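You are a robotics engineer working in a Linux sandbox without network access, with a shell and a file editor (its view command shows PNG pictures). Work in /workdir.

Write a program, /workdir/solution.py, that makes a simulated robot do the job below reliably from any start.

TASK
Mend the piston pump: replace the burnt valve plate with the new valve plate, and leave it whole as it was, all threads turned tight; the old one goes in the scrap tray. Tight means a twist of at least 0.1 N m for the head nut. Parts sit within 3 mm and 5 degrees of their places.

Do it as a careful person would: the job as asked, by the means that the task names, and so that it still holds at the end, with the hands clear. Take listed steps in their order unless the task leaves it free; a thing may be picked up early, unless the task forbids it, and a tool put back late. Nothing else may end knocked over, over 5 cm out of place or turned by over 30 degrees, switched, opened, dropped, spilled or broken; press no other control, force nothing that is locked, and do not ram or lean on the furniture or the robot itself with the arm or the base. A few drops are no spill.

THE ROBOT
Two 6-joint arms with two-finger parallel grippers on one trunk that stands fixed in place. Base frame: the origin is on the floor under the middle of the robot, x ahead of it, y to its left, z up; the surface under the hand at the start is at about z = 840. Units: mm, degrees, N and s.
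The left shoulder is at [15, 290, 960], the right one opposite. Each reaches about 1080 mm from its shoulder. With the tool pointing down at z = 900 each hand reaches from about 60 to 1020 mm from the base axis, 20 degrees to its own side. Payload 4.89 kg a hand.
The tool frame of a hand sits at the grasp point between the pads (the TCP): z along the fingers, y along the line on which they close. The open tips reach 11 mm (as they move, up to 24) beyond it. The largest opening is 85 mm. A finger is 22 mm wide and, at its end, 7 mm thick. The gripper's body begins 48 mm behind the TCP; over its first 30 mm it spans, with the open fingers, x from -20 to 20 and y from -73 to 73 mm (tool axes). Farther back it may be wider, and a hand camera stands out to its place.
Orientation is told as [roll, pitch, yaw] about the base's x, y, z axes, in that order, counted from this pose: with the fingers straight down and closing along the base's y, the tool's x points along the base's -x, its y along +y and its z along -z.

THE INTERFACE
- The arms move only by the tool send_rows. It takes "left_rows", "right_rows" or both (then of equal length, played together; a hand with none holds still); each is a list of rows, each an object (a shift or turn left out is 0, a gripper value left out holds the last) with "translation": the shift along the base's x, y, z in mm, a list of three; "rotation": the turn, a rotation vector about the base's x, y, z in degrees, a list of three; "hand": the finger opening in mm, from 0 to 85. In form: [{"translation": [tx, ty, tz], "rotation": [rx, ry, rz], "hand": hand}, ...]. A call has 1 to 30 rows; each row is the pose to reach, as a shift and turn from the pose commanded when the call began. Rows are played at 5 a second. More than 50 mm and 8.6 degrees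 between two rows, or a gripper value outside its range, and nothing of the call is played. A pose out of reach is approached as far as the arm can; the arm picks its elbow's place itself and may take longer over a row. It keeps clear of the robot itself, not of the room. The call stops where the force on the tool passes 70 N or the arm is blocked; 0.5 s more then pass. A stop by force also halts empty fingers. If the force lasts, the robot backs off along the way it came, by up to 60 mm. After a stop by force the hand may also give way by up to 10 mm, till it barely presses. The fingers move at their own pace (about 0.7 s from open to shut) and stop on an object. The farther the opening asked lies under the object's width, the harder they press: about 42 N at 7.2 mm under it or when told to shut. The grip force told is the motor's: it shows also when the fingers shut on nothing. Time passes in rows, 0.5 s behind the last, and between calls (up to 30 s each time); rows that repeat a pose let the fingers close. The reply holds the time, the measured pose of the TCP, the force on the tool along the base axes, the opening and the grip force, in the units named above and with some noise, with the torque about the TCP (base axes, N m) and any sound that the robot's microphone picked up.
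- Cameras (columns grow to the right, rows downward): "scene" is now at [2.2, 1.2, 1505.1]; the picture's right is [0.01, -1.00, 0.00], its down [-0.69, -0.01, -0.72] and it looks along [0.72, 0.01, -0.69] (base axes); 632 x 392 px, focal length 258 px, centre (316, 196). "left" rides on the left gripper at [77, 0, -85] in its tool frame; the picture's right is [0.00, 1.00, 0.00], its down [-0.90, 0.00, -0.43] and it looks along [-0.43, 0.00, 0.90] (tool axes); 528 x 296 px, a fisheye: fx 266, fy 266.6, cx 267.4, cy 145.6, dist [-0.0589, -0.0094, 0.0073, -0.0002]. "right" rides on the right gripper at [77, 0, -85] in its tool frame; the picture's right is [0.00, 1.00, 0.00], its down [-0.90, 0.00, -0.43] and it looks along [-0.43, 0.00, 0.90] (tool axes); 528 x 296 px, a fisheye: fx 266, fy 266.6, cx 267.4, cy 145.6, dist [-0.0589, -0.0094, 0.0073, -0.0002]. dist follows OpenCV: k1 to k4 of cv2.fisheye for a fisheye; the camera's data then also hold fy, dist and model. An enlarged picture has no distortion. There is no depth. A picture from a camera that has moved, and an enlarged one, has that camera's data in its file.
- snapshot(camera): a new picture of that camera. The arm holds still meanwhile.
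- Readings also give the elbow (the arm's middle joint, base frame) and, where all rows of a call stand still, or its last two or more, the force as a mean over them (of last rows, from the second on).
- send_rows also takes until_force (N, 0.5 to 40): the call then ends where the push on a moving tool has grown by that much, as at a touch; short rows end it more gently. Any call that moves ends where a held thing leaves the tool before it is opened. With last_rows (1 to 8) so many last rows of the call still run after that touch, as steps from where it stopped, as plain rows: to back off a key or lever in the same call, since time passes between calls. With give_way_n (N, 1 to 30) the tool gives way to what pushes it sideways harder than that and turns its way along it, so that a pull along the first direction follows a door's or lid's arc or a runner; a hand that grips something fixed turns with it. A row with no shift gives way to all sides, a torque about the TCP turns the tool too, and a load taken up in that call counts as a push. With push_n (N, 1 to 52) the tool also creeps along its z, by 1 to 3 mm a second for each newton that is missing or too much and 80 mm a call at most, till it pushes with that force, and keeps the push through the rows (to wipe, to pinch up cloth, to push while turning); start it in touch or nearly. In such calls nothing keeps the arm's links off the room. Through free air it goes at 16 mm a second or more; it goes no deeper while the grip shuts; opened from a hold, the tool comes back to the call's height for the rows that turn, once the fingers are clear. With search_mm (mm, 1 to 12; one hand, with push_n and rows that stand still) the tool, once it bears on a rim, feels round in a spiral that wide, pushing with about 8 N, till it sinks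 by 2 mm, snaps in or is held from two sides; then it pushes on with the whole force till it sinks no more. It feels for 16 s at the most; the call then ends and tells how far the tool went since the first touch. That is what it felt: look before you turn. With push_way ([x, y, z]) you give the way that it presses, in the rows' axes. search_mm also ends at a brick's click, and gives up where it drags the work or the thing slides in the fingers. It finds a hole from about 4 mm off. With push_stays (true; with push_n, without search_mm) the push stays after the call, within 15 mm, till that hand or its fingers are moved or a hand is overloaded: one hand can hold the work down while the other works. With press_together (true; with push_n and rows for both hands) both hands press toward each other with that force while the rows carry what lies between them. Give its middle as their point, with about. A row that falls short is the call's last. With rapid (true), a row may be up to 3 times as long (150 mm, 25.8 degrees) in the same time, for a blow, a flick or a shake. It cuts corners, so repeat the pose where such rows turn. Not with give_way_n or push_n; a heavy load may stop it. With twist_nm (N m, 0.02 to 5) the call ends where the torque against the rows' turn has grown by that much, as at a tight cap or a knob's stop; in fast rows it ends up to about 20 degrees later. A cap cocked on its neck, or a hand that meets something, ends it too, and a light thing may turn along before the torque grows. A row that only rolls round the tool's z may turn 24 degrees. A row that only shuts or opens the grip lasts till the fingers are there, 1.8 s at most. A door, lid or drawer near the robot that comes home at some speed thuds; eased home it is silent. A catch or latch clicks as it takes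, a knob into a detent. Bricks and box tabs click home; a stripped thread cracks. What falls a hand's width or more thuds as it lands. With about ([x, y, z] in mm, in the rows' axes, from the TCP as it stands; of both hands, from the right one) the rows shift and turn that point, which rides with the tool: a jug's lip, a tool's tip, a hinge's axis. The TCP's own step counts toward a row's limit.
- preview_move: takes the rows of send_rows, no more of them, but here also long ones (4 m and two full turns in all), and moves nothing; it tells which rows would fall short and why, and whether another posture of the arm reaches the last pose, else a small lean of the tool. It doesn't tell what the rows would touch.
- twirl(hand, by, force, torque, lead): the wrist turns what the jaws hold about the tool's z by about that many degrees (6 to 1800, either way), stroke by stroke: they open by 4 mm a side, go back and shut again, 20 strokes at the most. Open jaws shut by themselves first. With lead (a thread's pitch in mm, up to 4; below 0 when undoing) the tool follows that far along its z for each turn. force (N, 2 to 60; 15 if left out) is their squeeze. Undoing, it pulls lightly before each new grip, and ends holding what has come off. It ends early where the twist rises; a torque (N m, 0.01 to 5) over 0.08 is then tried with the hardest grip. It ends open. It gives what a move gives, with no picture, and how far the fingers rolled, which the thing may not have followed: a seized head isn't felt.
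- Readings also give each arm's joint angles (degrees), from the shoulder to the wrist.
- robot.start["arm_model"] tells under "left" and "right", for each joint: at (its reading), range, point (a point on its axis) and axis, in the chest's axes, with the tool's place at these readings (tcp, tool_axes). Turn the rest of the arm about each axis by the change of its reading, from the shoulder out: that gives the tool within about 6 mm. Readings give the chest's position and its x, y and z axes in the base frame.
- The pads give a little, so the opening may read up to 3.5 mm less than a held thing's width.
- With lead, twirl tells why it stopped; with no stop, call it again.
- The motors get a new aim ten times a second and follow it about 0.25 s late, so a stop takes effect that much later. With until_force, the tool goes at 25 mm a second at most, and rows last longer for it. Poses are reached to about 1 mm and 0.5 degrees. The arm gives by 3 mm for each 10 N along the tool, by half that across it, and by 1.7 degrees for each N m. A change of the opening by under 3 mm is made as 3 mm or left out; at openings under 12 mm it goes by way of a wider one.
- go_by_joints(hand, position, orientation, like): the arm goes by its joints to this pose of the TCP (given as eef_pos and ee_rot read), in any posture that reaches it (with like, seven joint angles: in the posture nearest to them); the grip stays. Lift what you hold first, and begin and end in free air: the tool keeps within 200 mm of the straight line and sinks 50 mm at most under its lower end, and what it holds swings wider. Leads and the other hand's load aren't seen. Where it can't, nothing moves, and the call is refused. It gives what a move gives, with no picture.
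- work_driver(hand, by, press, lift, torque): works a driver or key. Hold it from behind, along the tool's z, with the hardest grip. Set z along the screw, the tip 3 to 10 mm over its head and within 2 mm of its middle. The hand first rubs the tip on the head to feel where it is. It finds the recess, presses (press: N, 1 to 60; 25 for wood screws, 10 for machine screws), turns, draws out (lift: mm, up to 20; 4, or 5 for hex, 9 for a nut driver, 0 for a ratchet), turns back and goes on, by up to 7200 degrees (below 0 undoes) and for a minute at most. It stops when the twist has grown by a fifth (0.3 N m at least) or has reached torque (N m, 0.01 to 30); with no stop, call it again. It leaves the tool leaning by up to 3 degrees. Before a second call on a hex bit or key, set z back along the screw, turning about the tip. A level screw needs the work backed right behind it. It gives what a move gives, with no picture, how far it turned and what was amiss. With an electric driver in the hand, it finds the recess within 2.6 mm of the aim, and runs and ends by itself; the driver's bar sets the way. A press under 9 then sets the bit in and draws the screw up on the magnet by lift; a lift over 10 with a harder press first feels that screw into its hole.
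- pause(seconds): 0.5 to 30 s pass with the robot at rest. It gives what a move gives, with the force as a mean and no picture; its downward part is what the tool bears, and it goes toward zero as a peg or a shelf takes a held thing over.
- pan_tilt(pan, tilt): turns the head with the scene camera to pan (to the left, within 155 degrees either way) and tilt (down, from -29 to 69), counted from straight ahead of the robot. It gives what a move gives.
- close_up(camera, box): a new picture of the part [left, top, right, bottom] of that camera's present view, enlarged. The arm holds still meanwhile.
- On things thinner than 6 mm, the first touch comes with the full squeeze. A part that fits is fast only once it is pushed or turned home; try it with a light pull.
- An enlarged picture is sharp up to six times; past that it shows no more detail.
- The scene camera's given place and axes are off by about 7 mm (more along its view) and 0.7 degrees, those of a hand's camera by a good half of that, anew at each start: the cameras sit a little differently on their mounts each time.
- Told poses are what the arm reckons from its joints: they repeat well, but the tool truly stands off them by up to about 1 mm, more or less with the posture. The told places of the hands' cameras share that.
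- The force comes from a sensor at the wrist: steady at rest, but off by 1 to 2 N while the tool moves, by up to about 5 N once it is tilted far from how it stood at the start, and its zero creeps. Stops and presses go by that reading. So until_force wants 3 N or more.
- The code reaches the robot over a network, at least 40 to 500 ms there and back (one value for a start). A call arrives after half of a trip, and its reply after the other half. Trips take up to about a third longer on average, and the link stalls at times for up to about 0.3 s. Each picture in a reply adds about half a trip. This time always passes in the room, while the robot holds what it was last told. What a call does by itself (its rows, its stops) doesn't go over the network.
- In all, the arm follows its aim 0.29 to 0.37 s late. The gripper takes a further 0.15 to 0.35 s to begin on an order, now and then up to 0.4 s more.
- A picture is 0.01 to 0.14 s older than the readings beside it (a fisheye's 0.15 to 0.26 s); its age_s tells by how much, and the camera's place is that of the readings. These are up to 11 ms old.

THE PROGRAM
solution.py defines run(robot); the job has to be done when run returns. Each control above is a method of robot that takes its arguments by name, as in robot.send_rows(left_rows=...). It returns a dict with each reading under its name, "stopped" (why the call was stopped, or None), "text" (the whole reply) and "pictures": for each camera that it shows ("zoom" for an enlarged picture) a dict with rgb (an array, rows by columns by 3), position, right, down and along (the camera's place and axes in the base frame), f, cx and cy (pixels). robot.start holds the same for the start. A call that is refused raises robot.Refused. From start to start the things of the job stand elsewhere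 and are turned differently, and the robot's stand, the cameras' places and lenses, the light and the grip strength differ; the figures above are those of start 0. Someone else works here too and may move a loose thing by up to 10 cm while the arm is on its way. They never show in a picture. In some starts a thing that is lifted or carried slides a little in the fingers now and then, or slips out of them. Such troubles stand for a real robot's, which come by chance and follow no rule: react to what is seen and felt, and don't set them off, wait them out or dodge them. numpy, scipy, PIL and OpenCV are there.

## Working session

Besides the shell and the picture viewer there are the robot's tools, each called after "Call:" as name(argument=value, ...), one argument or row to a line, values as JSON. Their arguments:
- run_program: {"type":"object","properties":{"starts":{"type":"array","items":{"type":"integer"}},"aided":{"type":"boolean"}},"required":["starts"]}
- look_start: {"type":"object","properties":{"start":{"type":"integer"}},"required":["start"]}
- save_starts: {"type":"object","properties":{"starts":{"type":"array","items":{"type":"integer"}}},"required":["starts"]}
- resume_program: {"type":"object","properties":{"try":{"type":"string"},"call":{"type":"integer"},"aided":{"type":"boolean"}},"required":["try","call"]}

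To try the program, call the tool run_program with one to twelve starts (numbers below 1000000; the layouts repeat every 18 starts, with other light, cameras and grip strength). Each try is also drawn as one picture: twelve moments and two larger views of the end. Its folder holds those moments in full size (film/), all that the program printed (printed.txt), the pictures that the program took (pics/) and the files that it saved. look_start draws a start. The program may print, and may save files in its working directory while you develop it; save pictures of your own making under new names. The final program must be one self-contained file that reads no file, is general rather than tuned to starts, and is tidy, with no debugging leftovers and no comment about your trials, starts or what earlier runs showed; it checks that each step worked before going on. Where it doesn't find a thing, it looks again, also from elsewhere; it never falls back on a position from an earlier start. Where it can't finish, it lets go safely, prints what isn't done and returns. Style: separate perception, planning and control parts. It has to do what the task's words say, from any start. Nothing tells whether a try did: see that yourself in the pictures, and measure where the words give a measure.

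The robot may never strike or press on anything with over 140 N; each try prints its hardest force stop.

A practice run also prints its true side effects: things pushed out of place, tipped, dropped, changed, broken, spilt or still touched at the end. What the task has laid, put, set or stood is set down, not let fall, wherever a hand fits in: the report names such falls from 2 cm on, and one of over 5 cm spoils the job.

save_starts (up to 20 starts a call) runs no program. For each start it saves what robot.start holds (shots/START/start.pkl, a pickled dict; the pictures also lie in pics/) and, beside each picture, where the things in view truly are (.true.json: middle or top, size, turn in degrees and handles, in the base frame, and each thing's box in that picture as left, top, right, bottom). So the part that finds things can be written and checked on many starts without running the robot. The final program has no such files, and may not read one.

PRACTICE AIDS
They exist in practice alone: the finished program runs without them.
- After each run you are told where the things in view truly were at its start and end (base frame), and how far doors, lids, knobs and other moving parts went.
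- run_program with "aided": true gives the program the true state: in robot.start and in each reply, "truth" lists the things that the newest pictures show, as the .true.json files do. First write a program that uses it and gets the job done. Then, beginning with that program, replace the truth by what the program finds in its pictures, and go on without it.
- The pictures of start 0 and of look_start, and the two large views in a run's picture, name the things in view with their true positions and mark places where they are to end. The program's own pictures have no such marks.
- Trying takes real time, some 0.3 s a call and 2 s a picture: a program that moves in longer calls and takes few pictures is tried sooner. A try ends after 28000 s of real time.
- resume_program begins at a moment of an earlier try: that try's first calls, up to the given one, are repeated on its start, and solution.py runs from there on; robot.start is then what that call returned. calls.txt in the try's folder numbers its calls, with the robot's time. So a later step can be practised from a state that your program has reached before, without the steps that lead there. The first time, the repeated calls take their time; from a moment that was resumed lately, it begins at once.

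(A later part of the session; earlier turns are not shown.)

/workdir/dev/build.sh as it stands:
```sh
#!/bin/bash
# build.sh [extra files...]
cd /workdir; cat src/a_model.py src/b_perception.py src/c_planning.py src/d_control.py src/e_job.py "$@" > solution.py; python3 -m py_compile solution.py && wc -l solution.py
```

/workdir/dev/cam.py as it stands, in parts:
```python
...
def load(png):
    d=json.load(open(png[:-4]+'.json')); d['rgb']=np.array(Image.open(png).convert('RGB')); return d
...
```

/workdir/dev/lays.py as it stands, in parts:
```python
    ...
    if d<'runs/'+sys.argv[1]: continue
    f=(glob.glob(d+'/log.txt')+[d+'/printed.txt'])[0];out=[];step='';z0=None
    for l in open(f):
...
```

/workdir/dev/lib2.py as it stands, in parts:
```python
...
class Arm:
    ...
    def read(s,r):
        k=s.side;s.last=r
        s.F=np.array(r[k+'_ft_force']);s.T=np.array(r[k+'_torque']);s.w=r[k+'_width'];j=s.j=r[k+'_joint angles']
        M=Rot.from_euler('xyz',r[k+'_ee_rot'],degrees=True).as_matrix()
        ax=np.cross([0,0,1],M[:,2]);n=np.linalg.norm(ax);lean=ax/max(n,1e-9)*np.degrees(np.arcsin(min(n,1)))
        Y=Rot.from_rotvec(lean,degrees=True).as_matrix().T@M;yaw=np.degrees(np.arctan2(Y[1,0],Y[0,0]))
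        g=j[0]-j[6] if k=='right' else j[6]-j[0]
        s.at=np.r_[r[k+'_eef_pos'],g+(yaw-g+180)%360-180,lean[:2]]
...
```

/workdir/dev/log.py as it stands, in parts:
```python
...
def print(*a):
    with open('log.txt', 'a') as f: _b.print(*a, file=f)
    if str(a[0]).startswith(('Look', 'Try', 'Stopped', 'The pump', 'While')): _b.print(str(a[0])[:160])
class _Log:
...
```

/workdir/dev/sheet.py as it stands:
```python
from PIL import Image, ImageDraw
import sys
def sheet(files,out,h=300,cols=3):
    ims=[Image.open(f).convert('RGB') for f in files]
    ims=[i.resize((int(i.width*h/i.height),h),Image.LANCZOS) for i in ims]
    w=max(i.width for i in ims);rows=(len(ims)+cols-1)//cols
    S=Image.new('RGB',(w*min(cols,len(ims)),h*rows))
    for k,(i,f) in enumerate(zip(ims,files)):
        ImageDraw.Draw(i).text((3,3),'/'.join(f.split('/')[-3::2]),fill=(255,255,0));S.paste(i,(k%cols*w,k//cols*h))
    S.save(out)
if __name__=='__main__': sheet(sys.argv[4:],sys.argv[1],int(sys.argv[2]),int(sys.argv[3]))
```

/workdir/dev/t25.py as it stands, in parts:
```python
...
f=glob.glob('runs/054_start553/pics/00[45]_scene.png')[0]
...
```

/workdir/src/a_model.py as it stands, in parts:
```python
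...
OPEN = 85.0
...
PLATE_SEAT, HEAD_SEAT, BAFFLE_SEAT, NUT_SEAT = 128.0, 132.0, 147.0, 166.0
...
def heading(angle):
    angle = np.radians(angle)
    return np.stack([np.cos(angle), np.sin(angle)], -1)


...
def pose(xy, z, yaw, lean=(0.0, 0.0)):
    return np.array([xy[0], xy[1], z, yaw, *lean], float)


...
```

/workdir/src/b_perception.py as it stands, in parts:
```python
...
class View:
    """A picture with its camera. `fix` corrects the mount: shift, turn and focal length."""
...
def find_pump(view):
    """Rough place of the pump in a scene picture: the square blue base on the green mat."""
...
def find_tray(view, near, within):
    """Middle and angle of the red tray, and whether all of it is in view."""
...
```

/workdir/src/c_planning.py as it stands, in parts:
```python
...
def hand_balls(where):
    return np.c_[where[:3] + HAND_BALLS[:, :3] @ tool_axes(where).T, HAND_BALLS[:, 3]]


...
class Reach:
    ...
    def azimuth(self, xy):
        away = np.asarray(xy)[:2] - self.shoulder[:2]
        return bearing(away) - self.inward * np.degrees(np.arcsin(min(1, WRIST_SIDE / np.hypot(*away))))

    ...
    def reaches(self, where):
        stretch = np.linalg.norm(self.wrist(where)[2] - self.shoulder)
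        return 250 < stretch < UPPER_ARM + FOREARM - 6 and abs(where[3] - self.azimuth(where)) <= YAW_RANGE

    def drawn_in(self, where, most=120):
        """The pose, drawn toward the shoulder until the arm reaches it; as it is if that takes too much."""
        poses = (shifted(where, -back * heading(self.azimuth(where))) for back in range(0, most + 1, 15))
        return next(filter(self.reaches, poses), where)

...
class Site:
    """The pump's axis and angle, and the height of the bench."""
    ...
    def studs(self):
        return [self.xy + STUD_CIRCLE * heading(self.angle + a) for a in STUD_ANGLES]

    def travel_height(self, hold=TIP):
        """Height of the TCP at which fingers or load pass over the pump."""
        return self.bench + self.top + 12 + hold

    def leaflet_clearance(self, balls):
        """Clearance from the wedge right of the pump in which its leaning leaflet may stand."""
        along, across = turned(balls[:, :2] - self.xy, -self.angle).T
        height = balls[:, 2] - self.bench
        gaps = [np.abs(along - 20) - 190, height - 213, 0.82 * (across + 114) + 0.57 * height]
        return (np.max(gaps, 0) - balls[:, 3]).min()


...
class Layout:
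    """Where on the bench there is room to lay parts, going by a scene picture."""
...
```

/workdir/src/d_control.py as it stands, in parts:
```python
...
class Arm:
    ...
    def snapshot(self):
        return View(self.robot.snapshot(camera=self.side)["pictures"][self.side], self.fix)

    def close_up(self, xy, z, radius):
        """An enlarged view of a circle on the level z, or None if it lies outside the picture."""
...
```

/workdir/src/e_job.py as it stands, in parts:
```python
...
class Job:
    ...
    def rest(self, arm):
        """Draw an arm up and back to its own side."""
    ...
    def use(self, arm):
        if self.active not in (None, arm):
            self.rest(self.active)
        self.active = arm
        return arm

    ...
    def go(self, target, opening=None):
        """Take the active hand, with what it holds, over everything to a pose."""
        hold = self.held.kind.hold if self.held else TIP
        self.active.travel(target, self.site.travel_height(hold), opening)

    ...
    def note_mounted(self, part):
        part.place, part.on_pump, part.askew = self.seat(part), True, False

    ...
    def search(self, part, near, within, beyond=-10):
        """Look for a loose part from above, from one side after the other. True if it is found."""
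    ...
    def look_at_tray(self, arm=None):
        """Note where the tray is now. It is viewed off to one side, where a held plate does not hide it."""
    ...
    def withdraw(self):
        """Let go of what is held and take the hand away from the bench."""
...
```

View /tmp/a.png

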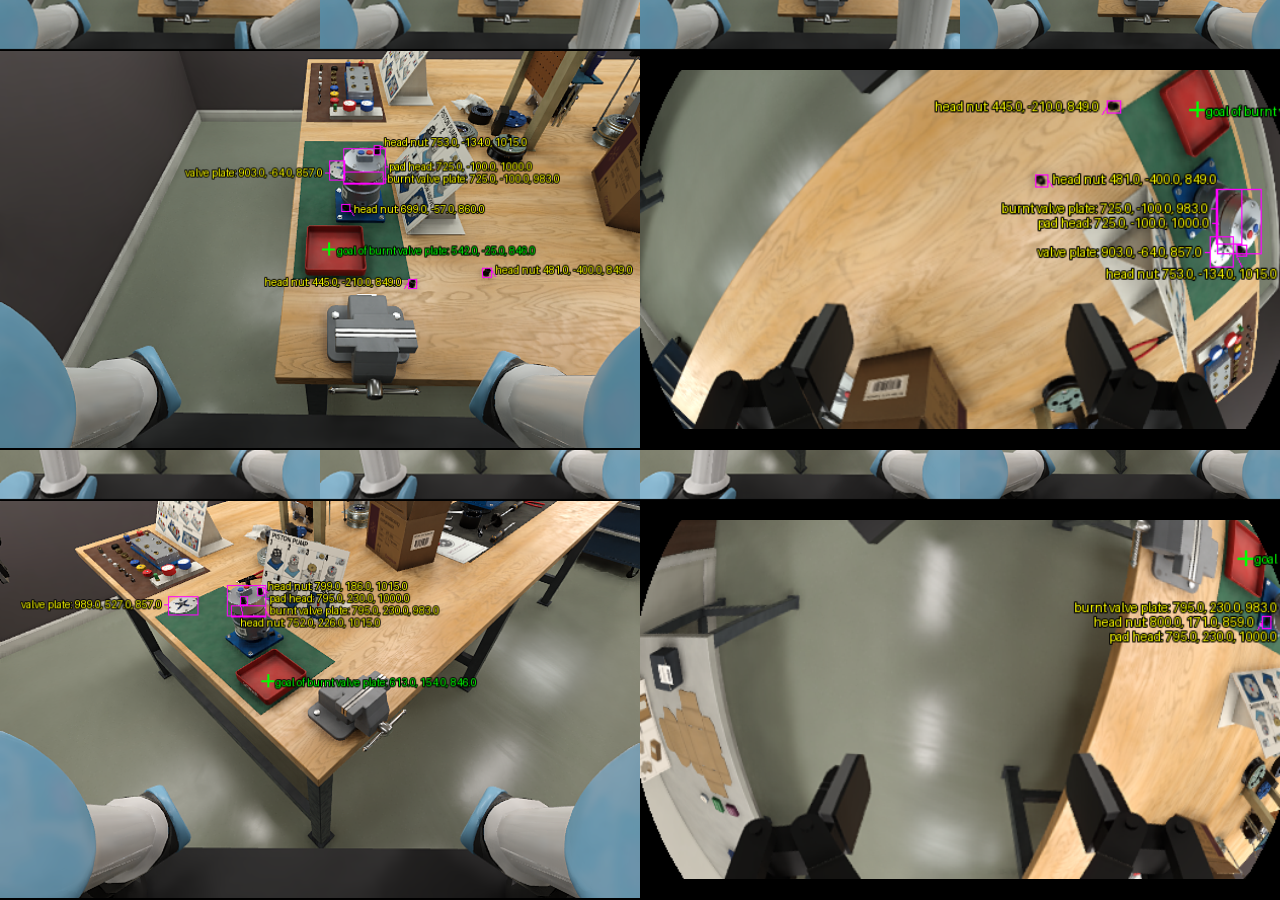

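```bash
cd /workdir && for s in 365 553 554 367 559; do echo == $s; awk '/DROP/{n=NR; d=$0} {l[NR]=$0} END{for(i=n-1;i<n+5;i++) print substr(l[i],1,170)}' runs/055_start$s/log.txt; grep "calibrate" runs/055_start$s/log.txt | cut -c1-200; done; head -5 runs/055_start365/calls.txt | cut -c1-200; ls dev; cat dev/full.py
```

```text
== 365
206 611.4 r move<travel<go 26 [624.9, -135.5, 1125.0] [-0.1, -65.0, -89.8] F [2.3, 2.3, 0.7] Tz -0.4 w 12.9 31   real 898
DROP [ 625. -135. 1125.  -90.  -65.   -0.]
207 613.0 r fingers<tip<carry 1 [624.9, -135.5, 1124.8] [-0.1, -65.1, -89.8] F [2.3, 2.4, 0.9] Tz -0.4 w 40.0 0  {'heard': 'thud'} real 900
208 pause tip<carry {'seconds': 0.5} real 901
209 616.7 r move<tip<carry 9 [624.9, -157.4, 1097.4] [-0.1, 0.0, -90.0] F [0.3, 0.5, -0.6] Tz 0.01 w 40.0 0   real 903
Looking for the head nut: dev drop.
    calibrate [972.0] -> [[2.92, 4.85, 0.87, 1.57, -0.47, 0.47, 0.0], [725.29, -99.74, 972.0, -0.44, 0.0, 0.0], 0.71] 0.3s
    calibrate [971.3] -> [[2.95, 4.59, 1.48, 1.59, -0.48, 0.47, 0.0], [725.29, -99.74, 971.3, -0.48, 0.0, 0.0], 0.71] 0.3s
    calibrate [971.3, [725.29, -99.74, 971.3, -0.48, 0.0, 0.0]] -> [[-4.75, 1.7, 4.06, 1.07, -0.04, 0.11, 0.0], [725.29, -99.74, 971.3, -0.48, 0.0, 0.0], 0.04] 0.1s
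== 553
42 121.8 l move<travel<go 24 [877.0, 154.5, 1124.7] [0.6, -65.0, -79.7] F [-0.4, 0.1, 0.6] Tz 0.04 w 12.7 32   real 222
DROP [ 877.  154. 1125.  -79.  -64.  -12.]
43 123.1 l fingers<tip<carry 1 [876.9, 154.6, 1125.0] [0.6, -65.0, -79.7] F [-0.5, -0.1, 1.0] Tz 0.06 w 40.0 0  {'heard': 'thud'} real 225
44 pause tip<carry {'seconds': 0.5} real 226
45 126.6 l move<tip<carry 9 [836.5, 141.2, 1099.0] [0.3, -0.1, -79.0] F [-0.2, -0.2, 0.0] Tz 0.01 w 40.0 0   real 228
Looking for the head nut: dev drop.
    calibrate [972.0] -> [[-1.22, -2.32, 5.76, 0.88, -0.5, 0.35, 0.0], [794.89, 231.01, 972.0, 44.53, 0.0, 0.0], 0.38] 0.4s
    calibrate [971.7] -> [[-1.22, -2.44, 6.04, 0.88, -0.5, 0.35, 0.0], [794.89, 231.01, 971.7, 44.56, 0.0, 0.0], 0.38] 0.4s
== 554
100 323.0 l move<travel<go 23 [762.3, -88.1, 1125.1] [-0.2, -64.9, -79.7] F [-0.7, 2.8, 2.0] Tz 0.01 w 12.9 31   real 503
DROP [ 762.  -88. 1125.  -80.  -64.  -11.]
101 324.7 l fingers<tip<carry 1 [762.3, -88.0, 1125.2] [-0.2, -64.9, -80.2] F [-1.5, 2.7, 2.5] Tz 0.11 w 40.1 0  {'heard': 'thud'} real 505
102 pause tip<carry {'seconds': 0.5} real 506
103 328.6 l move<tip<carry 9 [713.1, -82.3, 1098.3] [-0.1, -0.3, -80.4] F [0.1, 0.3, 0.1] Tz 0.0 w 40.1 0   real 508
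Looking for the head nut: dev drop.
    calibrate [972.0] -> [[-1.91, 4.92, -0.37, 0.61, -0.18, -0.11, 0.0], [725.01, -0.5, 972.0, 0.13, 0.0, 0.0], 0.29] 0.4s
    calibrate [971.3] -> [[-1.9, 4.63, 0.26, 0.62, -0.19, -0.11, 0.0], [725.01, -0.5, 971.3, 0.12, 0.0, 0.0], 0.29] 0.3s
    calibrate [971.3, [725.01, -0.5, 971.3, 0.12, 0.0, 0.0]] -> [[-2.22, 5.61, 4.18, 0.31, 0.04, -0.38, 0.0], [725.01, -0.5, 971.3, 0.12, 0.0, 0.0], 0.01] 0.1s
== 367
136 434.1 r move<travel<go 27 [507.5, -229.5, 1124.5] [0.4, -65.0, -116.9] F [-0.8, 2.2, 2.5] Tz 0.19 w 12.9 28   real 685
DROP [ 507. -229. 1125. -117.  -58.   29.]
137 435.7 r fingers<tip<carry 1 [507.6, -229.6, 1124.4] [0.3, -65.1, -116.9] F [-0.6, 2.5, 2.5] Tz 0.19 w 40.3 0  {'heard': 'thud'} real 687
138 pause tip<carry {'seconds': 0.5} real 688
139 439.3 r move<tip<carry 9 [497.2, -249.3, 1097.4] [0.2, -0.3, -116.4] F [0.2, 0.4, -0.2] Tz 0.01 w 40.3 0   real 690
Looking for the head nut: dev drop.
    calibrate [972.0] -> [[1.18, 5.25, -3.34, 1.14, -0.48, 0.06, 0.0], [724.86, -100.4, 972.0, -0.32, 0.0, 0.0], 0.34] 0.4s
    calibrate [970.9] -> [[1.18, 4.76, -2.34, 1.13, -0.48, 0.06, 0.0], [724.86, -100.4, 970.9, -0.29, 0.0, 0.0], 0.34] 0.4s
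    calibrate [970.9, [724.86, -100.4, 970.9, -0.29, 0.0, 0.0]] -> [[0.58, 1.17, 5.37, 0.9, 0.1, -0.02, 0.0], [724.86, -100.4, 970.9, -0.29, 0.0, 0.0], 0.01] 0.1s
== 559
114 327.7 l move<travel<go 19 [472.6, -183.8, 1125.7] [0.5, -65.2, 33.4] F [2.9, 1.9, -4.4] Tz -0.01 w 12.7 21   real 530
DROP [ 472. -183. 1125.   34.   36.  -54.]
115 329.0 l fingers<tip<carry 1 [472.5, -184.0, 1124.7] [0.5, -65.2, 33.4] F [3.0, 1.6, -3.9] Tz 0.04 w 40.3 0  {'heard': 'thud'} real 532
116 pause tip<carry {'seconds': 0.5} real 533
117 332.5 l move<tip<carry 9 [491.0, -171.1, 1097.7] [0.2, 0.2, 34.0] F [-0.6, -1.1, 0.8] Tz 0.03 w 40.3 0   real 535
Looking for the head nut: dev drop.
    calibrate [972.0] -> [[-0.23, -0.21, -3.88, 0.67, -0.09, 0.3, 0.0], [725.19, -0.18, 972.0, -0.39, 0.0, 0.0], 0.22] 0.4s
    calibrate [971.3] -> [[-0.24, -0.5, -3.25, 0.67, -0.08, 0.3, 0.0], [725.18, -0.18, 971.3, -0.36, 0.0, 0.0], 0.22] 0.3s
    calibrate [971.3, [725.18, -0.18, 971.3, -0.36, 0.0, 0.0]] -> [[-4.44, 4.74, -8.47, 0.73, -0.46, 0.11, 0.0], [725.18, -0.18, 971.3, -0.36, 0.0, 0.0], 0.03] 0.1s
1 2.8 s send_rows
2 5.0 s send_rows
3 6.3 s pan_tilt
4 6.4 s snapshot
5 10.8 s send_rows
brief.sh
build.sh
cam.py
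cfg.py
chk.py
chk0.py
corr0.npy
ed.py
exp1.py
exp2.py
fits.py
full.py
harness.py
lay.py
lays.py
lib0.py
lib1.py
lib2.py
log.py
mont.py
o.png
o2.png
per.py
per_old.py
room_test.py
sheet.py
solution_v1.py
solution_v2.py
solution_v3.py
src_ctx3
src_ctx5
sum.py
t1.py
t10.py
t11.py
t12.py
t13.py
t14.py
t14_after.txt
t14_before.txt
t15.py
t16.py
t17.py
t18.py
t19.py
t19_new.txt
t19_old.txt
t2.py
t20.py
t21.py
t22.py
t23.py
t24.py
t25.py
t3.py
t4.py
t5.py
t6.py
t7.py
t8.py
t9.py
test1.py
test2.py
test3.py
test4.py
tip.py
_run=run
def run(robot):
    robot=_Log(robot)
    st=Job.steps
    def steps(self):
        def w(what,how):
            def f():
                print('==',what);how()
                if 'find' not in what: _truth(robot,'valve','oil','pad','nut','tray')
            return f
        return [(a,w(a,b)) for a,b in st(self)]
    Job.steps=steps
    try: _run(robot)
    finally: Job.steps=st
```

```bash
cd /workdir && cat > dev/mkstate.py <<'E'
"""mkstate.py RUN:CALL ... -> dev/state.py : what the job knew at these moments (from logs)"""
import sys,re,ast
S=[]
for a in sys.argv[1:]:
    run,call=a.split(':');L=open(f'/workdir/runs/{run}/log.txt').read().split('\n')
    end=next(i for i,l in enumerate(L) if l.startswith(call+' '));L=L[:end+1]
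    cal=[ast.literal_eval(l.split('->')[1].rsplit(' ',1)[0].strip()) for l in L if l.startswith('    calibrate')]
    known=[len(ast.literal_eval(l.split('calibrate')[1].split('->')[0].strip()))>1 for l in L if l.startswith('    calibrate')]
    main=[c for c,k in zip(cal,known) if not k][-1];helper=[c for c,k in zip(cal,known) if k]
    side=next(l.split()[2] for l in L if 'feel_head' in l)
    T=[ast.literal_eval(l.strip()[2:]) for l in L if l.startswith('      T') and 'head nut' in l][-4:]
    mv=[l for l in L if re.match(r'\d+ [\d.]+ [lr] ',l)][-1]
    S.append(dict(run=a,at=(mv.split()[2],ast.literal_eval(re.search(r'\[.*?\]',mv).group())),side=side,fix=main[0],site=main[1],helper=helper[-1][0] if helper else None,
       parked=[t[1] for t in T if t[1][2]<900],n=sum(l.startswith('== take off') for l in L)-1))
open('/workdir/dev/state.py','w').write('_STATES=%r\n'%S)
for s in S: print(s['run'],s['at'],s['side'],s['parked'],s['n'])
E
cat > dev/res.py <<'E'
def _resume(robot):
    s=min(_STATES,key=lambda s:np.linalg.norm(np.subtract(robot.start[{'l':'left','r':'right'}[s['at'][0]]+'_eef_pos'],s['at'][1])))
    job=Job(robot);print('RESUME',s['run'])
    arms={a.side[0]:a for a in job.arms};job.arm=arms[s['side']]
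    for a in job.arms:
        if a is job.arm: a.fix=np.array(s['fix'])
        elif s['helper']: a.fix=np.array(s['helper'])
    job.site=site=Site(np.array(s['site'][:2]),s['site'][3],s['site'][2]-HEAD_SEAT)
    act=job.use(arms[s['at'][0]]);back=act.aim.copy();job.rest(act)
    view=View(robot.snapshot(camera='scene')['pictures']['scene']);seen=find_pump(view);tray=find_tray(view,seen,350)
    job.tray=tray[0]+site.xy-seen,tray[1];job.layout=Layout(view,seen,site,job.tray)
    for part,home in zip(job.parts,site.studs()+[site.xy]*4):
        part.home=home;job.note_mounted(part)
    job.look_at_tray()
    for nut,p in zip(job.nuts,s['parked']): nut.place,nut.on_pump=pose(p,p[2]-9.7,0),False
    job.use(act);job.go(back)
    nut=job.nuts[s['n']];nut.on_pump=False
    return job,nut
class _Start(_Log):
    def __init__(s,r):
        _Log.__init__(s,r);s.start=dict(r.start);s.start['pictures']={k:r.snapshot(camera=k)['pictures'][k] for k in ('left','right')}
        s.start.setdefault('arm_model',_MODEL)
E
python3 - <<'E'
import pickle
s=pickle.load(open('/workdir/shots/1805/start.pkl','rb'))
m={k:{'point':[list(map(float,v['point'][0]))]} for k,v in s['arm_model'].items() if k in('left','right')}
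print(m);open('/workdir/dev/res.py','a').write('_MODEL=%r\n'%m)
E
cat > dev/ring.py <<'E'
_TRUE={'365':(699,-57,860),'553':(800,171,859),'554':(705,-40,859),'367':(629,-19,849),'559':(295,-434,848)}
def run(robot):
    robot=_Start(robot);job,nut=_resume(robot);site=job.site;arm=job.use(job.arm)
    s=min(_STATES,key=lambda s:np.linalg.norm(np.subtract(s['fix'],arm.fix)));t=np.array(_TRUE[s['run'][9:12]],float)
    for turn in (0,60,120,-165,-120,-60):
        yaw=arm.reach.azimuth(site.xy)+turn
        w=arm.reach.drawn_in(pose(site.xy-110*heading(yaw),site.travel_height()+10,yaw))
        if not arm.reach.reaches(w) or site.leaflet_clearance(hand_balls(w))<15: print('skip',turn);continue
        job.go(w,OPEN);arm.snapshot();arm.close_up(t[:2],t[2],31)
        if turn==0: arm.close_up(site.xy,site.bench+60,110)
    job.withdraw()
E
python3 dev/mkstate.py 055_start365:209 055_start553:45 055_start554:103 055_start367:139 055_start559:117; dev/build.sh dev/log.py dev/state.py dev/res.py dev/ring.py
```

```text
{'left': {'point': [[60.0, 420.0, 0.0]]}, 'right': {'point': [[60.0, -420.0, 0.0]]}}
055_start365:209 ('r', [624.9, -157.4, 1097.4]) r [[445.0, -210.0, 849.0], [481.0, -400.0, 849.0]] 2
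055_start553:45 ('l', [836.5, 141.2, 1099.0]) l [] 0
055_start554:103 ('l', [713.1, -82.3, 1098.3]) l [[415.0, -326.0, 849.0]] 1
055_start367:139 ('r', [497.2, -249.3, 1097.4]) r [[395.0, -455.0, 849.0], [456.0, -436.0, 849.0]] 2
055_start559:117 ('l', [491.0, -171.1, 1097.7]) l [[385.0, -370.0, 849.0]] 1
1674 solution.py
```

Call:
resume_program(
  try="055_start553",
  call=45,
  aided=true,
)

```text
start 553: the program ran to its end; ended at 166 s after 27 calls; force stops 0; side effects: none; picture: runs/056_start553/film.png
truly, at the start (base frame, mm): valve plate middle [989.0, 527.0, 857.0], turned -106.0 degrees; pad head middle [795.0, 230.0, 1000.0], turned -135.0 degrees; head nut middle [799.0, 186.0, 1015.0], turned -135.0 degrees; head nut middle [839.0, 226.0, 1015.0], turned -135.0 degrees; head nut middle [799.0, 274.0, 1015.0], turned -135.0 degrees; head nut middle [752.0, 226.0, 1015.0], turned -135.0 degrees; burnt valve plate middle [795.0, 230.0, 983.0], turned -135.0 degrees; scrap top [613.0, 154.0, 846.0], turned -135.0 degrees; vice jaw middle [459.0, -92.0, 910.0], slid to 0.0 (shut 0.0, open 80.0); vice screw bar middle [407.0, -145.0, 886.0], turned to 0.0 degrees (shut 0.0, open 200.0)
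truly, at the end (base frame, mm): valve plate middle [989.0, 527.0, 857.0], turned -106.0 degrees; pad head middle [795.0, 230.0, 1000.0], turned -135.0 degrees; head nut middle [799.0, 186.0, 1015.0], turned -135.0 degrees; head nut middle [839.0, 226.0, 1015.0], turned -135.0 degrees; head nut middle [800.0, 171.0, 859.0], turned 32.0 degrees; head nut middle [752.0, 226.0, 1015.0], turned -135.0 degrees; burnt valve plate middle [795.0, 230.0, 983.0], turned -135.0 degrees; scrap top [613.0, 154.0, 846.0], turned -135.0 degrees
truly, parts that move: vice jaw slides from 0 (shut) to 80 (open) mm: 0 at the start, 0 to 0 on the way, 0 at the end; vice screw bar turns from 0 (shut) to 200 (open) degrees: 0 at the start, 0 to 0 on the way, 0 at the end; spare ring pliers grip turns from 0 (shut) to 9 (open) degrees: -0 at the start, -0 to -0 on the way, -0 at the end
```

Call:
resume_program(
  try="055_start554",
  call=103,
  aided=true,
)

```text
start 554: the program ran to its end; ended at 378 s after 28 calls; force stops 0; side effects: none; picture: runs/057_start554/film.png
truly, at the start (base frame, mm): valve plate middle [888.0, 60.0, 857.0], turned -161.0 degrees; pad head middle [725.0, 0.0, 1000.0], turned 180.0 degrees; head nut middle [697.0, -34.0, 1015.0], turned 180.0 degrees; head nut middle [753.0, -34.0, 1015.0], turned 180.0 degrees; head nut middle [759.0, 28.0, 1015.0], turned 180.0 degrees; head nut middle [691.0, 28.0, 1015.0], turned 180.0 degrees; burnt valve plate middle [725.0, 0.0, 983.0], turned 180.0 degrees; scrap top [542.0, 75.0, 846.0], turned 180.0 degrees; vice jaw middle [260.0, 10.0, 910.0], slid to 0.0 (shut 0.0, open 80.0); vice screw bar middle [185.0, 10.0, 886.0], turned to 0.0 degrees (shut 0.0, open 200.0)
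truly, at the end (base frame, mm): valve plate middle [888.0, 60.0, 857.0], turned -161.0 degrees; pad head middle [725.0, 0.0, 1000.0], turned 180.0 degrees; head nut middle [705.0, -41.0, 859.0], turned 69.0 degrees; head nut middle [753.0, -34.0, 1015.0], turned 180.0 degrees; head nut middle [415.0, -326.0, 849.0], turned 158.0 degrees; head nut middle [691.0, 28.0, 1015.0], turned 180.0 degrees; burnt valve plate middle [725.0, 0.0, 983.0], turned 180.0 degrees; scrap top [542.0, 76.0, 846.0], turned -179.0 degrees; left carton flap middle [613.0, -775.0, 1081.0], turned to 100.0 degrees (shut 0.0, open 190.0)
truly, parts that move: vice jaw slides from 0 (shut) to 80 (open) mm: 0 at the start, 0 to 0 on the way, 0 at the end; vice screw bar turns from 0 (shut) to 200 (open) degrees: 0 at the start, 0 to 0 on the way, 0 at the end; left carton flap turns from 0 (shut) to 190 (open) degrees: 100 at the start, 100 to 100 on the way, 100 at the end; spare ring pliers grip turns from 0 (shut) to 9 (open) degrees: -0 at the start, -0 to -0 on the way, -0 at the end
```

```bash
cd /workdir && grep skip runs/056*/log.txt runs/057*/log.txt; python3 dev/sheet.py /tmp/a.png 330 5 runs/056_start553/pics/*zoom.png runs/057_start554/pics/*zoom.png
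```

```text
(no output)
```

View /tmp/a.png

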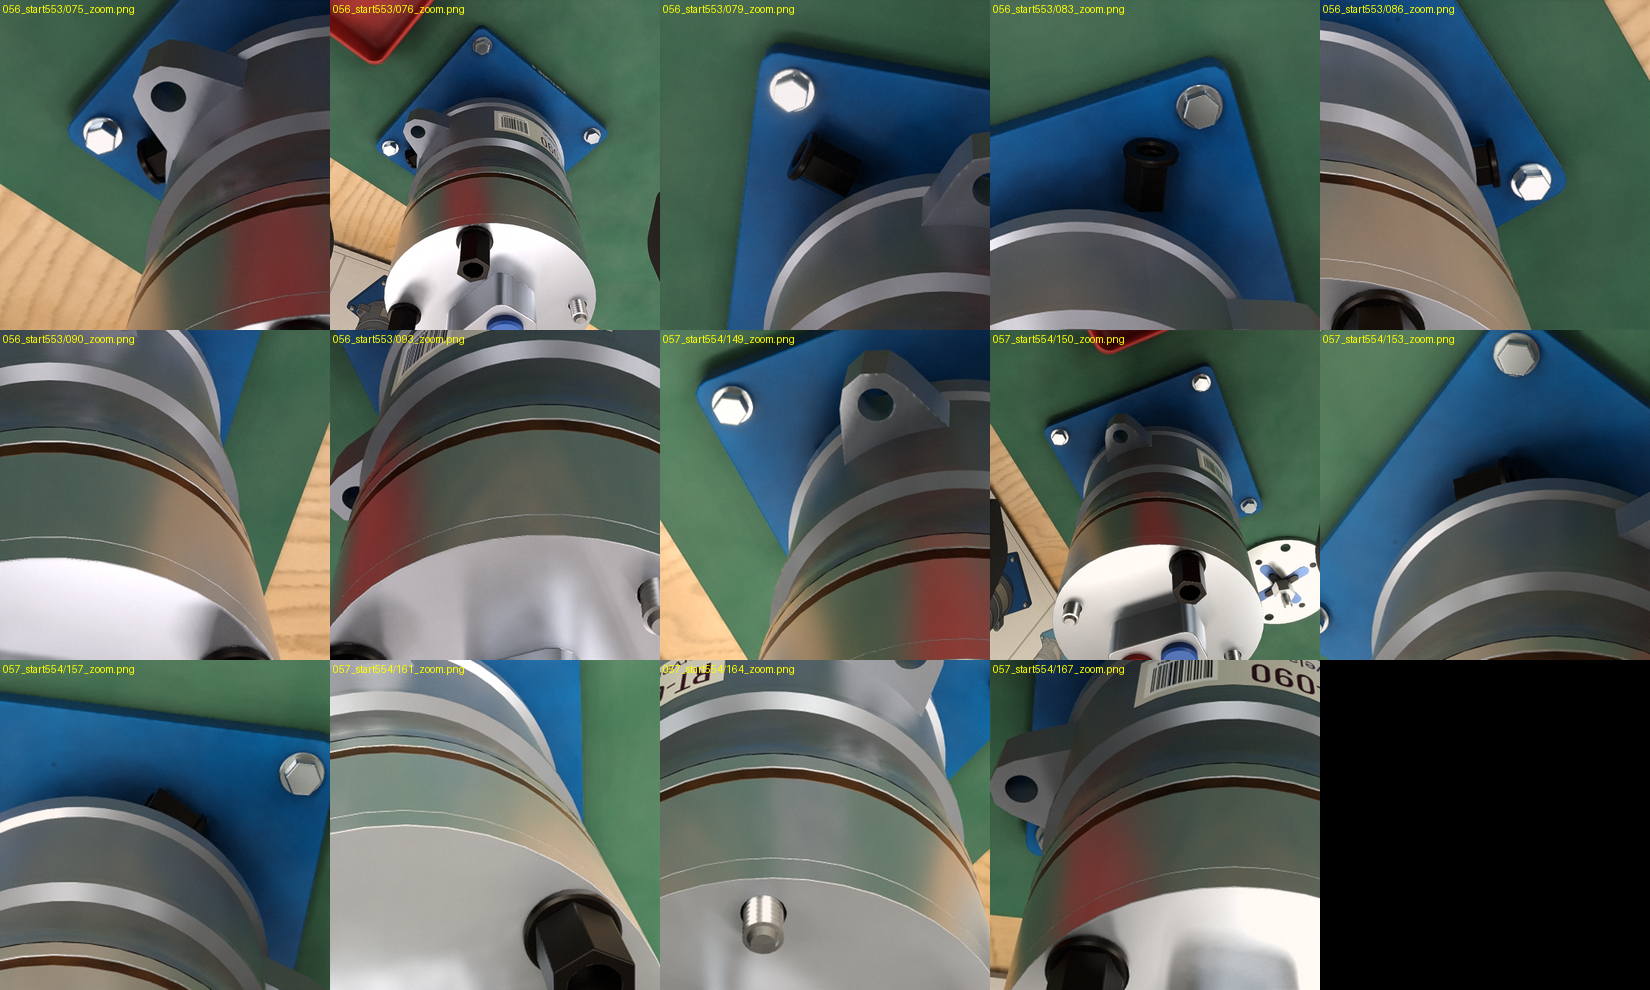

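```bash
cd /workdir && grep -H "Looking for" runs/*/printed.txt | grep -v "dev " | sed 's/stopped in row/r/; s/runs\///; s/printed.txt//' | cut -c1-150
```

```text
029_start13/:Looking for the head: r 4 (left hand): the held thing left the tool; the commanded pose is now the measured one.
030_start21/:Looking for the head nut: r 17 (right hand): the held thing left the tool; the commanded pose is now the measured one.
030_start23/:Looking for the new valve plate: r 8 (left hand): the held thing left the tool; the commanded pose is now the measured one.
030_start23/:Looking for the new valve plate: r 8 (right hand): the held thing left the tool; the commanded pose is now the measured one.
030_start28/:Looking for the new valve plate: r 3 (left hand): the held thing left the tool; the commanded pose is now the measured one.
037_start28/:Looking for the head nut: r 13 (left hand): the held thing left the tool; the commanded pose is now the measured one.
037_start28/:Looking for the burnt valve plate: r 10 (left hand): the held thing left the tool; the commanded pose is now the measured one.
039_start12/:Looking for the head: r 14 (right hand): the held thing left the tool; the commanded pose is now the measured one.
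040_start14/:Looking for the head: r 10 (left hand): the held thing left the tool; the commanded pose is now the measured one.
040_start17/:Looking for the head nut: r 24 (left hand): the held thing left the tool; the commanded pose is now the measured one.
040_start9/:Looking for the head nut: r 11 (right hand): the held thing left the tool; the commanded pose is now the measured one.
040_start9/:Looking for the oil baffle: r 7 (right hand): the held thing left the tool; the commanded pose is now the measured one.
040_start9/:Looking for the oil baffle: r 4 (right hand): the held thing left the tool; the commanded pose is now the measured one.
040_start9/:Looking for the head nut: r 8 (right hand): the held thing left the tool; the commanded pose is now the measured one.
040_start9/:Looking for the head nut: r 27 (right hand): the held thing left the tool; the commanded pose is now the measured one.
044_start183/:Looking for the head nut: r 8 (right hand): the held thing left the tool; the commanded pose is now the measured one.
044_start193/:Looking for the head nut: r 9 (left hand): the held thing left the tool; the commanded pose is now the measured one.
045_start188/:Looking for the new valve plate: r 4 (right hand): the held thing left the tool; the commanded pose is now the measured one.
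045_start188/:Looking for the head nut: r 5 (right hand): the held thing left the tool; the commanded pose is now the measured one.
047_start366/:Looking for the head nut: r 16 (right hand): the held thing left the tool; the commanded pose is now the measured one.
047_start368/:Looking for the new valve plate: r 3 (left hand): the held thing left the tool; the commanded pose is now the measured one.
054_start550/:Looking for the oil baffle: r 6 (left hand): the held thing left the tool; the commanded pose is now the measured one.
054_start551/:Looking for the head: r 10 (left hand): the held thing left the tool; the commanded pose is now the measured one.
054_start556/:Looking for the head: r 10 (right hand): the held thing left the tool; the commanded pose is now the measured one.
054_start556/:Looking for the head nut: r 7 (right hand): the held thing left the tool; the commanded pose is now the measured one.
054_start558/:Looking for the head: r 3 (right hand): the held thing left the tool; the commanded pose is now the measured one.
054_start558/:Looking for the head nut: r 18 (right hand): the held thing left the tool; the commanded pose is now the measured one.
054_start559/:Looking for the head nut: r 17 (left hand): the held thing left the tool; the commanded pose is now the measured one.
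054_start559/:Looking for the head nut: r 1 (right hand): the held thing left the tool; the commanded pose is now the measured one.
055_start552/:Looking for the head nut: r 22 (right hand): the held thing left the tool; the commanded pose is now the measured one.
055_start559/:Looking for the head nut: r 5 (left hand): the held thing left the tool; the commanded pose is now the measured one.
```

```bash
cd /workdir && for f in $(grep -l "Looking for the head nut: stopped" runs/*/log.txt); do echo == $f; grep -A14 -B1 "Looking for the head nut: stopped" $f | grep "left the tool\|measure_nut.*K" | cut -c1-150 | grep -v "^Looking"; done; grep -n "" runs/054_start559/calls.txt | grep -i "left the\|stopped" | grep -v "row's line\|torque" | cut -c1-200 | head
```

```text
== runs/040_start17/log.txt
316 995.1 l move<travel<go 30 [548.4, -221.5, 1076.1] [0.2, -0.1, 122.4] F [-1.4, -1.4, -0.1] Tz -0.01 w 0.0 31 stopped in row 24 (left hand): the hel
    measure_nut [[515.33, -253.95], 839.7] -> ['K0', [515.91, -254.61, 839.7, -0.02, 0.0, 0.0]] 0.3s
== runs/040_start9/log.txt
59 224.7 r move<lay<park 11 [595.8, -240.3, 908.4] [-0.1, 0.0, 15.4] F [0.2, -0.2, 0.4] Tz 0.02 w 0.0 33 stopped in row 11 (right hand): the held thin
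    measure_nut [[593.72, -240.38], 839.5] -> ['K0', [594.52, -240.62, 839.5, 75.15, 0.0, 0.0]] 0.2s
323 958.8 r move<travel<go 21 [595.3, -239.9, 1076.4] [0.1, -0.1, 63.5] F [-0.1, 0.0, -0.7] Tz 0.0 w 0.0 34 stopped in row 8 (right hand): the held th
    measure_nut [[593.39, -240.12], 839.5] -> ['K0', [594.28, -240.28, 839.5, 77.29, 0.0, 0.0]] 0.3s
    measure_nut [[595.4, -239.38], 839.5] -> ['K0', [595.32, -239.72, 839.5, 17.25, 0.0, 0.0]] 0.2s
335 984.2 r move<travel<go 30 [594.4, -240.0, 1076.5] [0.1, 0.1, 95.2] F [0.1, 0.0, -0.8] Tz -0.01 w 0.0 31 stopped in row 27 (right hand): the held t
    measure_nut [[592.12, -240.01], 839.5] -> ['K0', [592.75, -240.18, 839.5, 82.5, 0.0, 0.0]] 0.2s
    measure_nut [[594.1, -239.49], 839.5] -> ['K0', [594.02, -240.14, 839.5, 22.29, 0.0, 0.0]] 0.2s
== runs/045_start188/log.txt
211 680.5 r move<travel<go 30 [572.8, -358.2, 1075.9] [0.0, 0.0, 43.5] F [0.0, -0.7, -0.7] Tz 0.0 w 0.0 36 stopped in row 5 (right hand): the held thi
    measure_nut [[570.48, -356.83], 839.3] -> ['K0', [571.15, -357.18, 839.3, 28.61, 0.0, 0.0]] 0.2s
    measure_nut [[572.23, -357.98], 839.3] -> ['K0', [572.67, -357.79, 839.3, 29.32, 0.0, 0.0]] 0.2s
== runs/055_start552/log.txt
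64 177.8 r move<travel<go 22 [582.0, -199.1, 1070.1] [-0.1, 0.1, -119.4] F [-0.7, 0.7, -0.4] Tz 0.01 w 0.0 19 stopped in row 22 (right hand): the held
== runs/055_start559/log.txt
59 153.6 l move<lift<pick 16 [426.4, -202.8, 934.4] [0.0, 0.0, -6.3] F [-0.1, -0.6, -0.2] Tz 0.02 w 0.0 14 stopped in row 5 (left hand): the held thin
    measure_nut [[375.47, -171.92], 839.3] -> ['K94', [375.35, -172.19, 839.3, 160.17, 0.0, 0.0]] 0.2s
    measure_nut [[376.66, -175.22], 839.3] -> ['K94', [375.96, -174.78, 839.3, 159.71, 0.0, 0.0]] 0.2s
```

```bash
cd /workdir && cat runs/*/log.txt | grep -o "stopped in row.*" | sed 's/[0-9]\+/N/g; s/(left\|(right/(/' | cut -c1-110 | sort | uniq -c | sort -rn | head; cat > dev/nutset.py <<'E'
"""collect (zoom picture, fix, near, level, result) of all nut close-ups in logged whole runs"""
import glob,re,ast,json,pickle
out=[]
for d in sorted(glob.glob('/workdir/runs/0[3-9]*')):
    try: L=open(d+'/log.txt').read().split('\n')
    except OSError: continue
    Z=sorted(glob.glob(d+'/pics/*_zoom.png'),key=lambda f:int(f.split('/')[-1].split('_')[0]))
    C=[i for i,l in enumerate(L) if re.match(r'\d+ close_up',l)]
    if len(Z)!=len(C): continue
    fix={};cam=None;k=-1
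    for i,l in enumerate(L):
        if i in C: k+=1;cam=re.search(r"'camera': '(\w+)'",l).group(1)
        elif l.startswith('    calibrate'): fix[cam]=ast.literal_eval(l.split('->')[1].rsplit(' ',1)[0].strip().replace('inf','9'))[0]
        elif l.startswith('    find_nuts') and i-1 in C and cam in fix:
            a=ast.literal_eval(l.split('find_nuts')[1].split('->')[0].strip());r=None
            if L[i+1].startswith('    measure_nut'):
                try: r=ast.literal_eval(L[i+1].split('->')[1].rsplit(' ',1)[0].strip())
                except Exception: continue
            out.append(dict(f=Z[k],fix=(fix[cam]+[0])[:7],args=a,old=r,who=L[i-1].split()[2]))
pickle.dump(out,open('/tmp/nutset.pkl','wb'));print(len(out),sum(o['old'] is not None for o in out))
E
python3 dev/nutset.py; cat runs/056_start553/pics/079_zoom.json; cat dev/t25.py | head -30; nproc
```

```text
     12 stopped in row N ( hand): the held thing left the tool; the commanded pose is now the measured one.
      8 stopped in row N ( hand): the held thing left the tool; the commanded pose is now the measured one  real N
      6 stopped in row N ( hand): the force on the tool passed its limit at N N (the readings are from after the stop)
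      4 stopped in row N ( hand): the held thing left the tool; the commanded pose is now the measured one {'heard': '
153 100
{"position": [689.2, 76.8, 1162.9], "right": [-0.8259, 0.5638, 0.0005], "down": [0.5088, 0.745, 0.4313], "along": [0.2428, 0.3565, -0.9022], "f": 1696.8, "cx": 445.8, "cy": 261.2, "age_s": 0.229}exec(open('dev/t14.py').read().split("if __name__")[0])
from PIL import Image
from collections import Counter
f=glob.glob('runs/054_start553/pics/00[45]_scene.png')[0]
j=setup(13,pic=f);j.make_room();L=j.layout;site=j.site
for p in j.nuts[:3]:
    xy,_=j.free_spot(p,j.arm,j.laying_holds(j.arm,p));p.on_pump=False;p.place=pose(xy,840,0);print(xy)
n=j.nuts[3];n.kind=LYING_NUT;n.on_pump=False;n.place=pose((600,0),840,0)
taken=[(*j.tray[0],75)]+[(*o.xy,o.kind.radius+15) for o in j.parts if o is not n and not o.on_pump]
ims=[];r=j.arm.reach;kind=LYING_NUT
for put,take in j.laying_holds(j.arm,n,0,0):
    c=L.costs(kind,(r,put),(r,take),taken,[]);c0=L.costs(kind,(r,put),(r,take),taken[:1],[]);o=L.chart.rgb.copy();o[np.isfinite(c0)]=255;C=Counter()
    for a,k in zip(*np.nonzero(np.isfinite(c))):
        place=L.chart.xy[a,k];far=place+10*heading(r.azimuth(place));col=(0,255,0)
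        for xy,h in ((place,put),(far,take)):
            way=way_to(r,site,kind,pose(xy,840,0),shifted(h,xy,840))
            if way is None: col=(255,0,0);break
            if way.pump<=25: col=(0,0,255);break
            if not L.is_clear(r.balls(way.grip)): col=(255,0,255);break
        o[a,k]=col;C[col]+=1
    for p in j.nuts[:3]: o[distance(L.chart.xy,p.xy)<9]=0
    print(round(take[3]),dict(C),footprint(kind,take).round().tolist())
    ims.append(np.rot90(o.astype(np.uint8))[:,::-1][50:220,40:230])
ims.append(ims[0]*0)
Image.fromarray(np.vstack([np.hstack(ims[:4]),np.hstack(ims[4:8])])).resize((190*8,170*4),Image.NEAREST).save('dev/o2.png')
2
```

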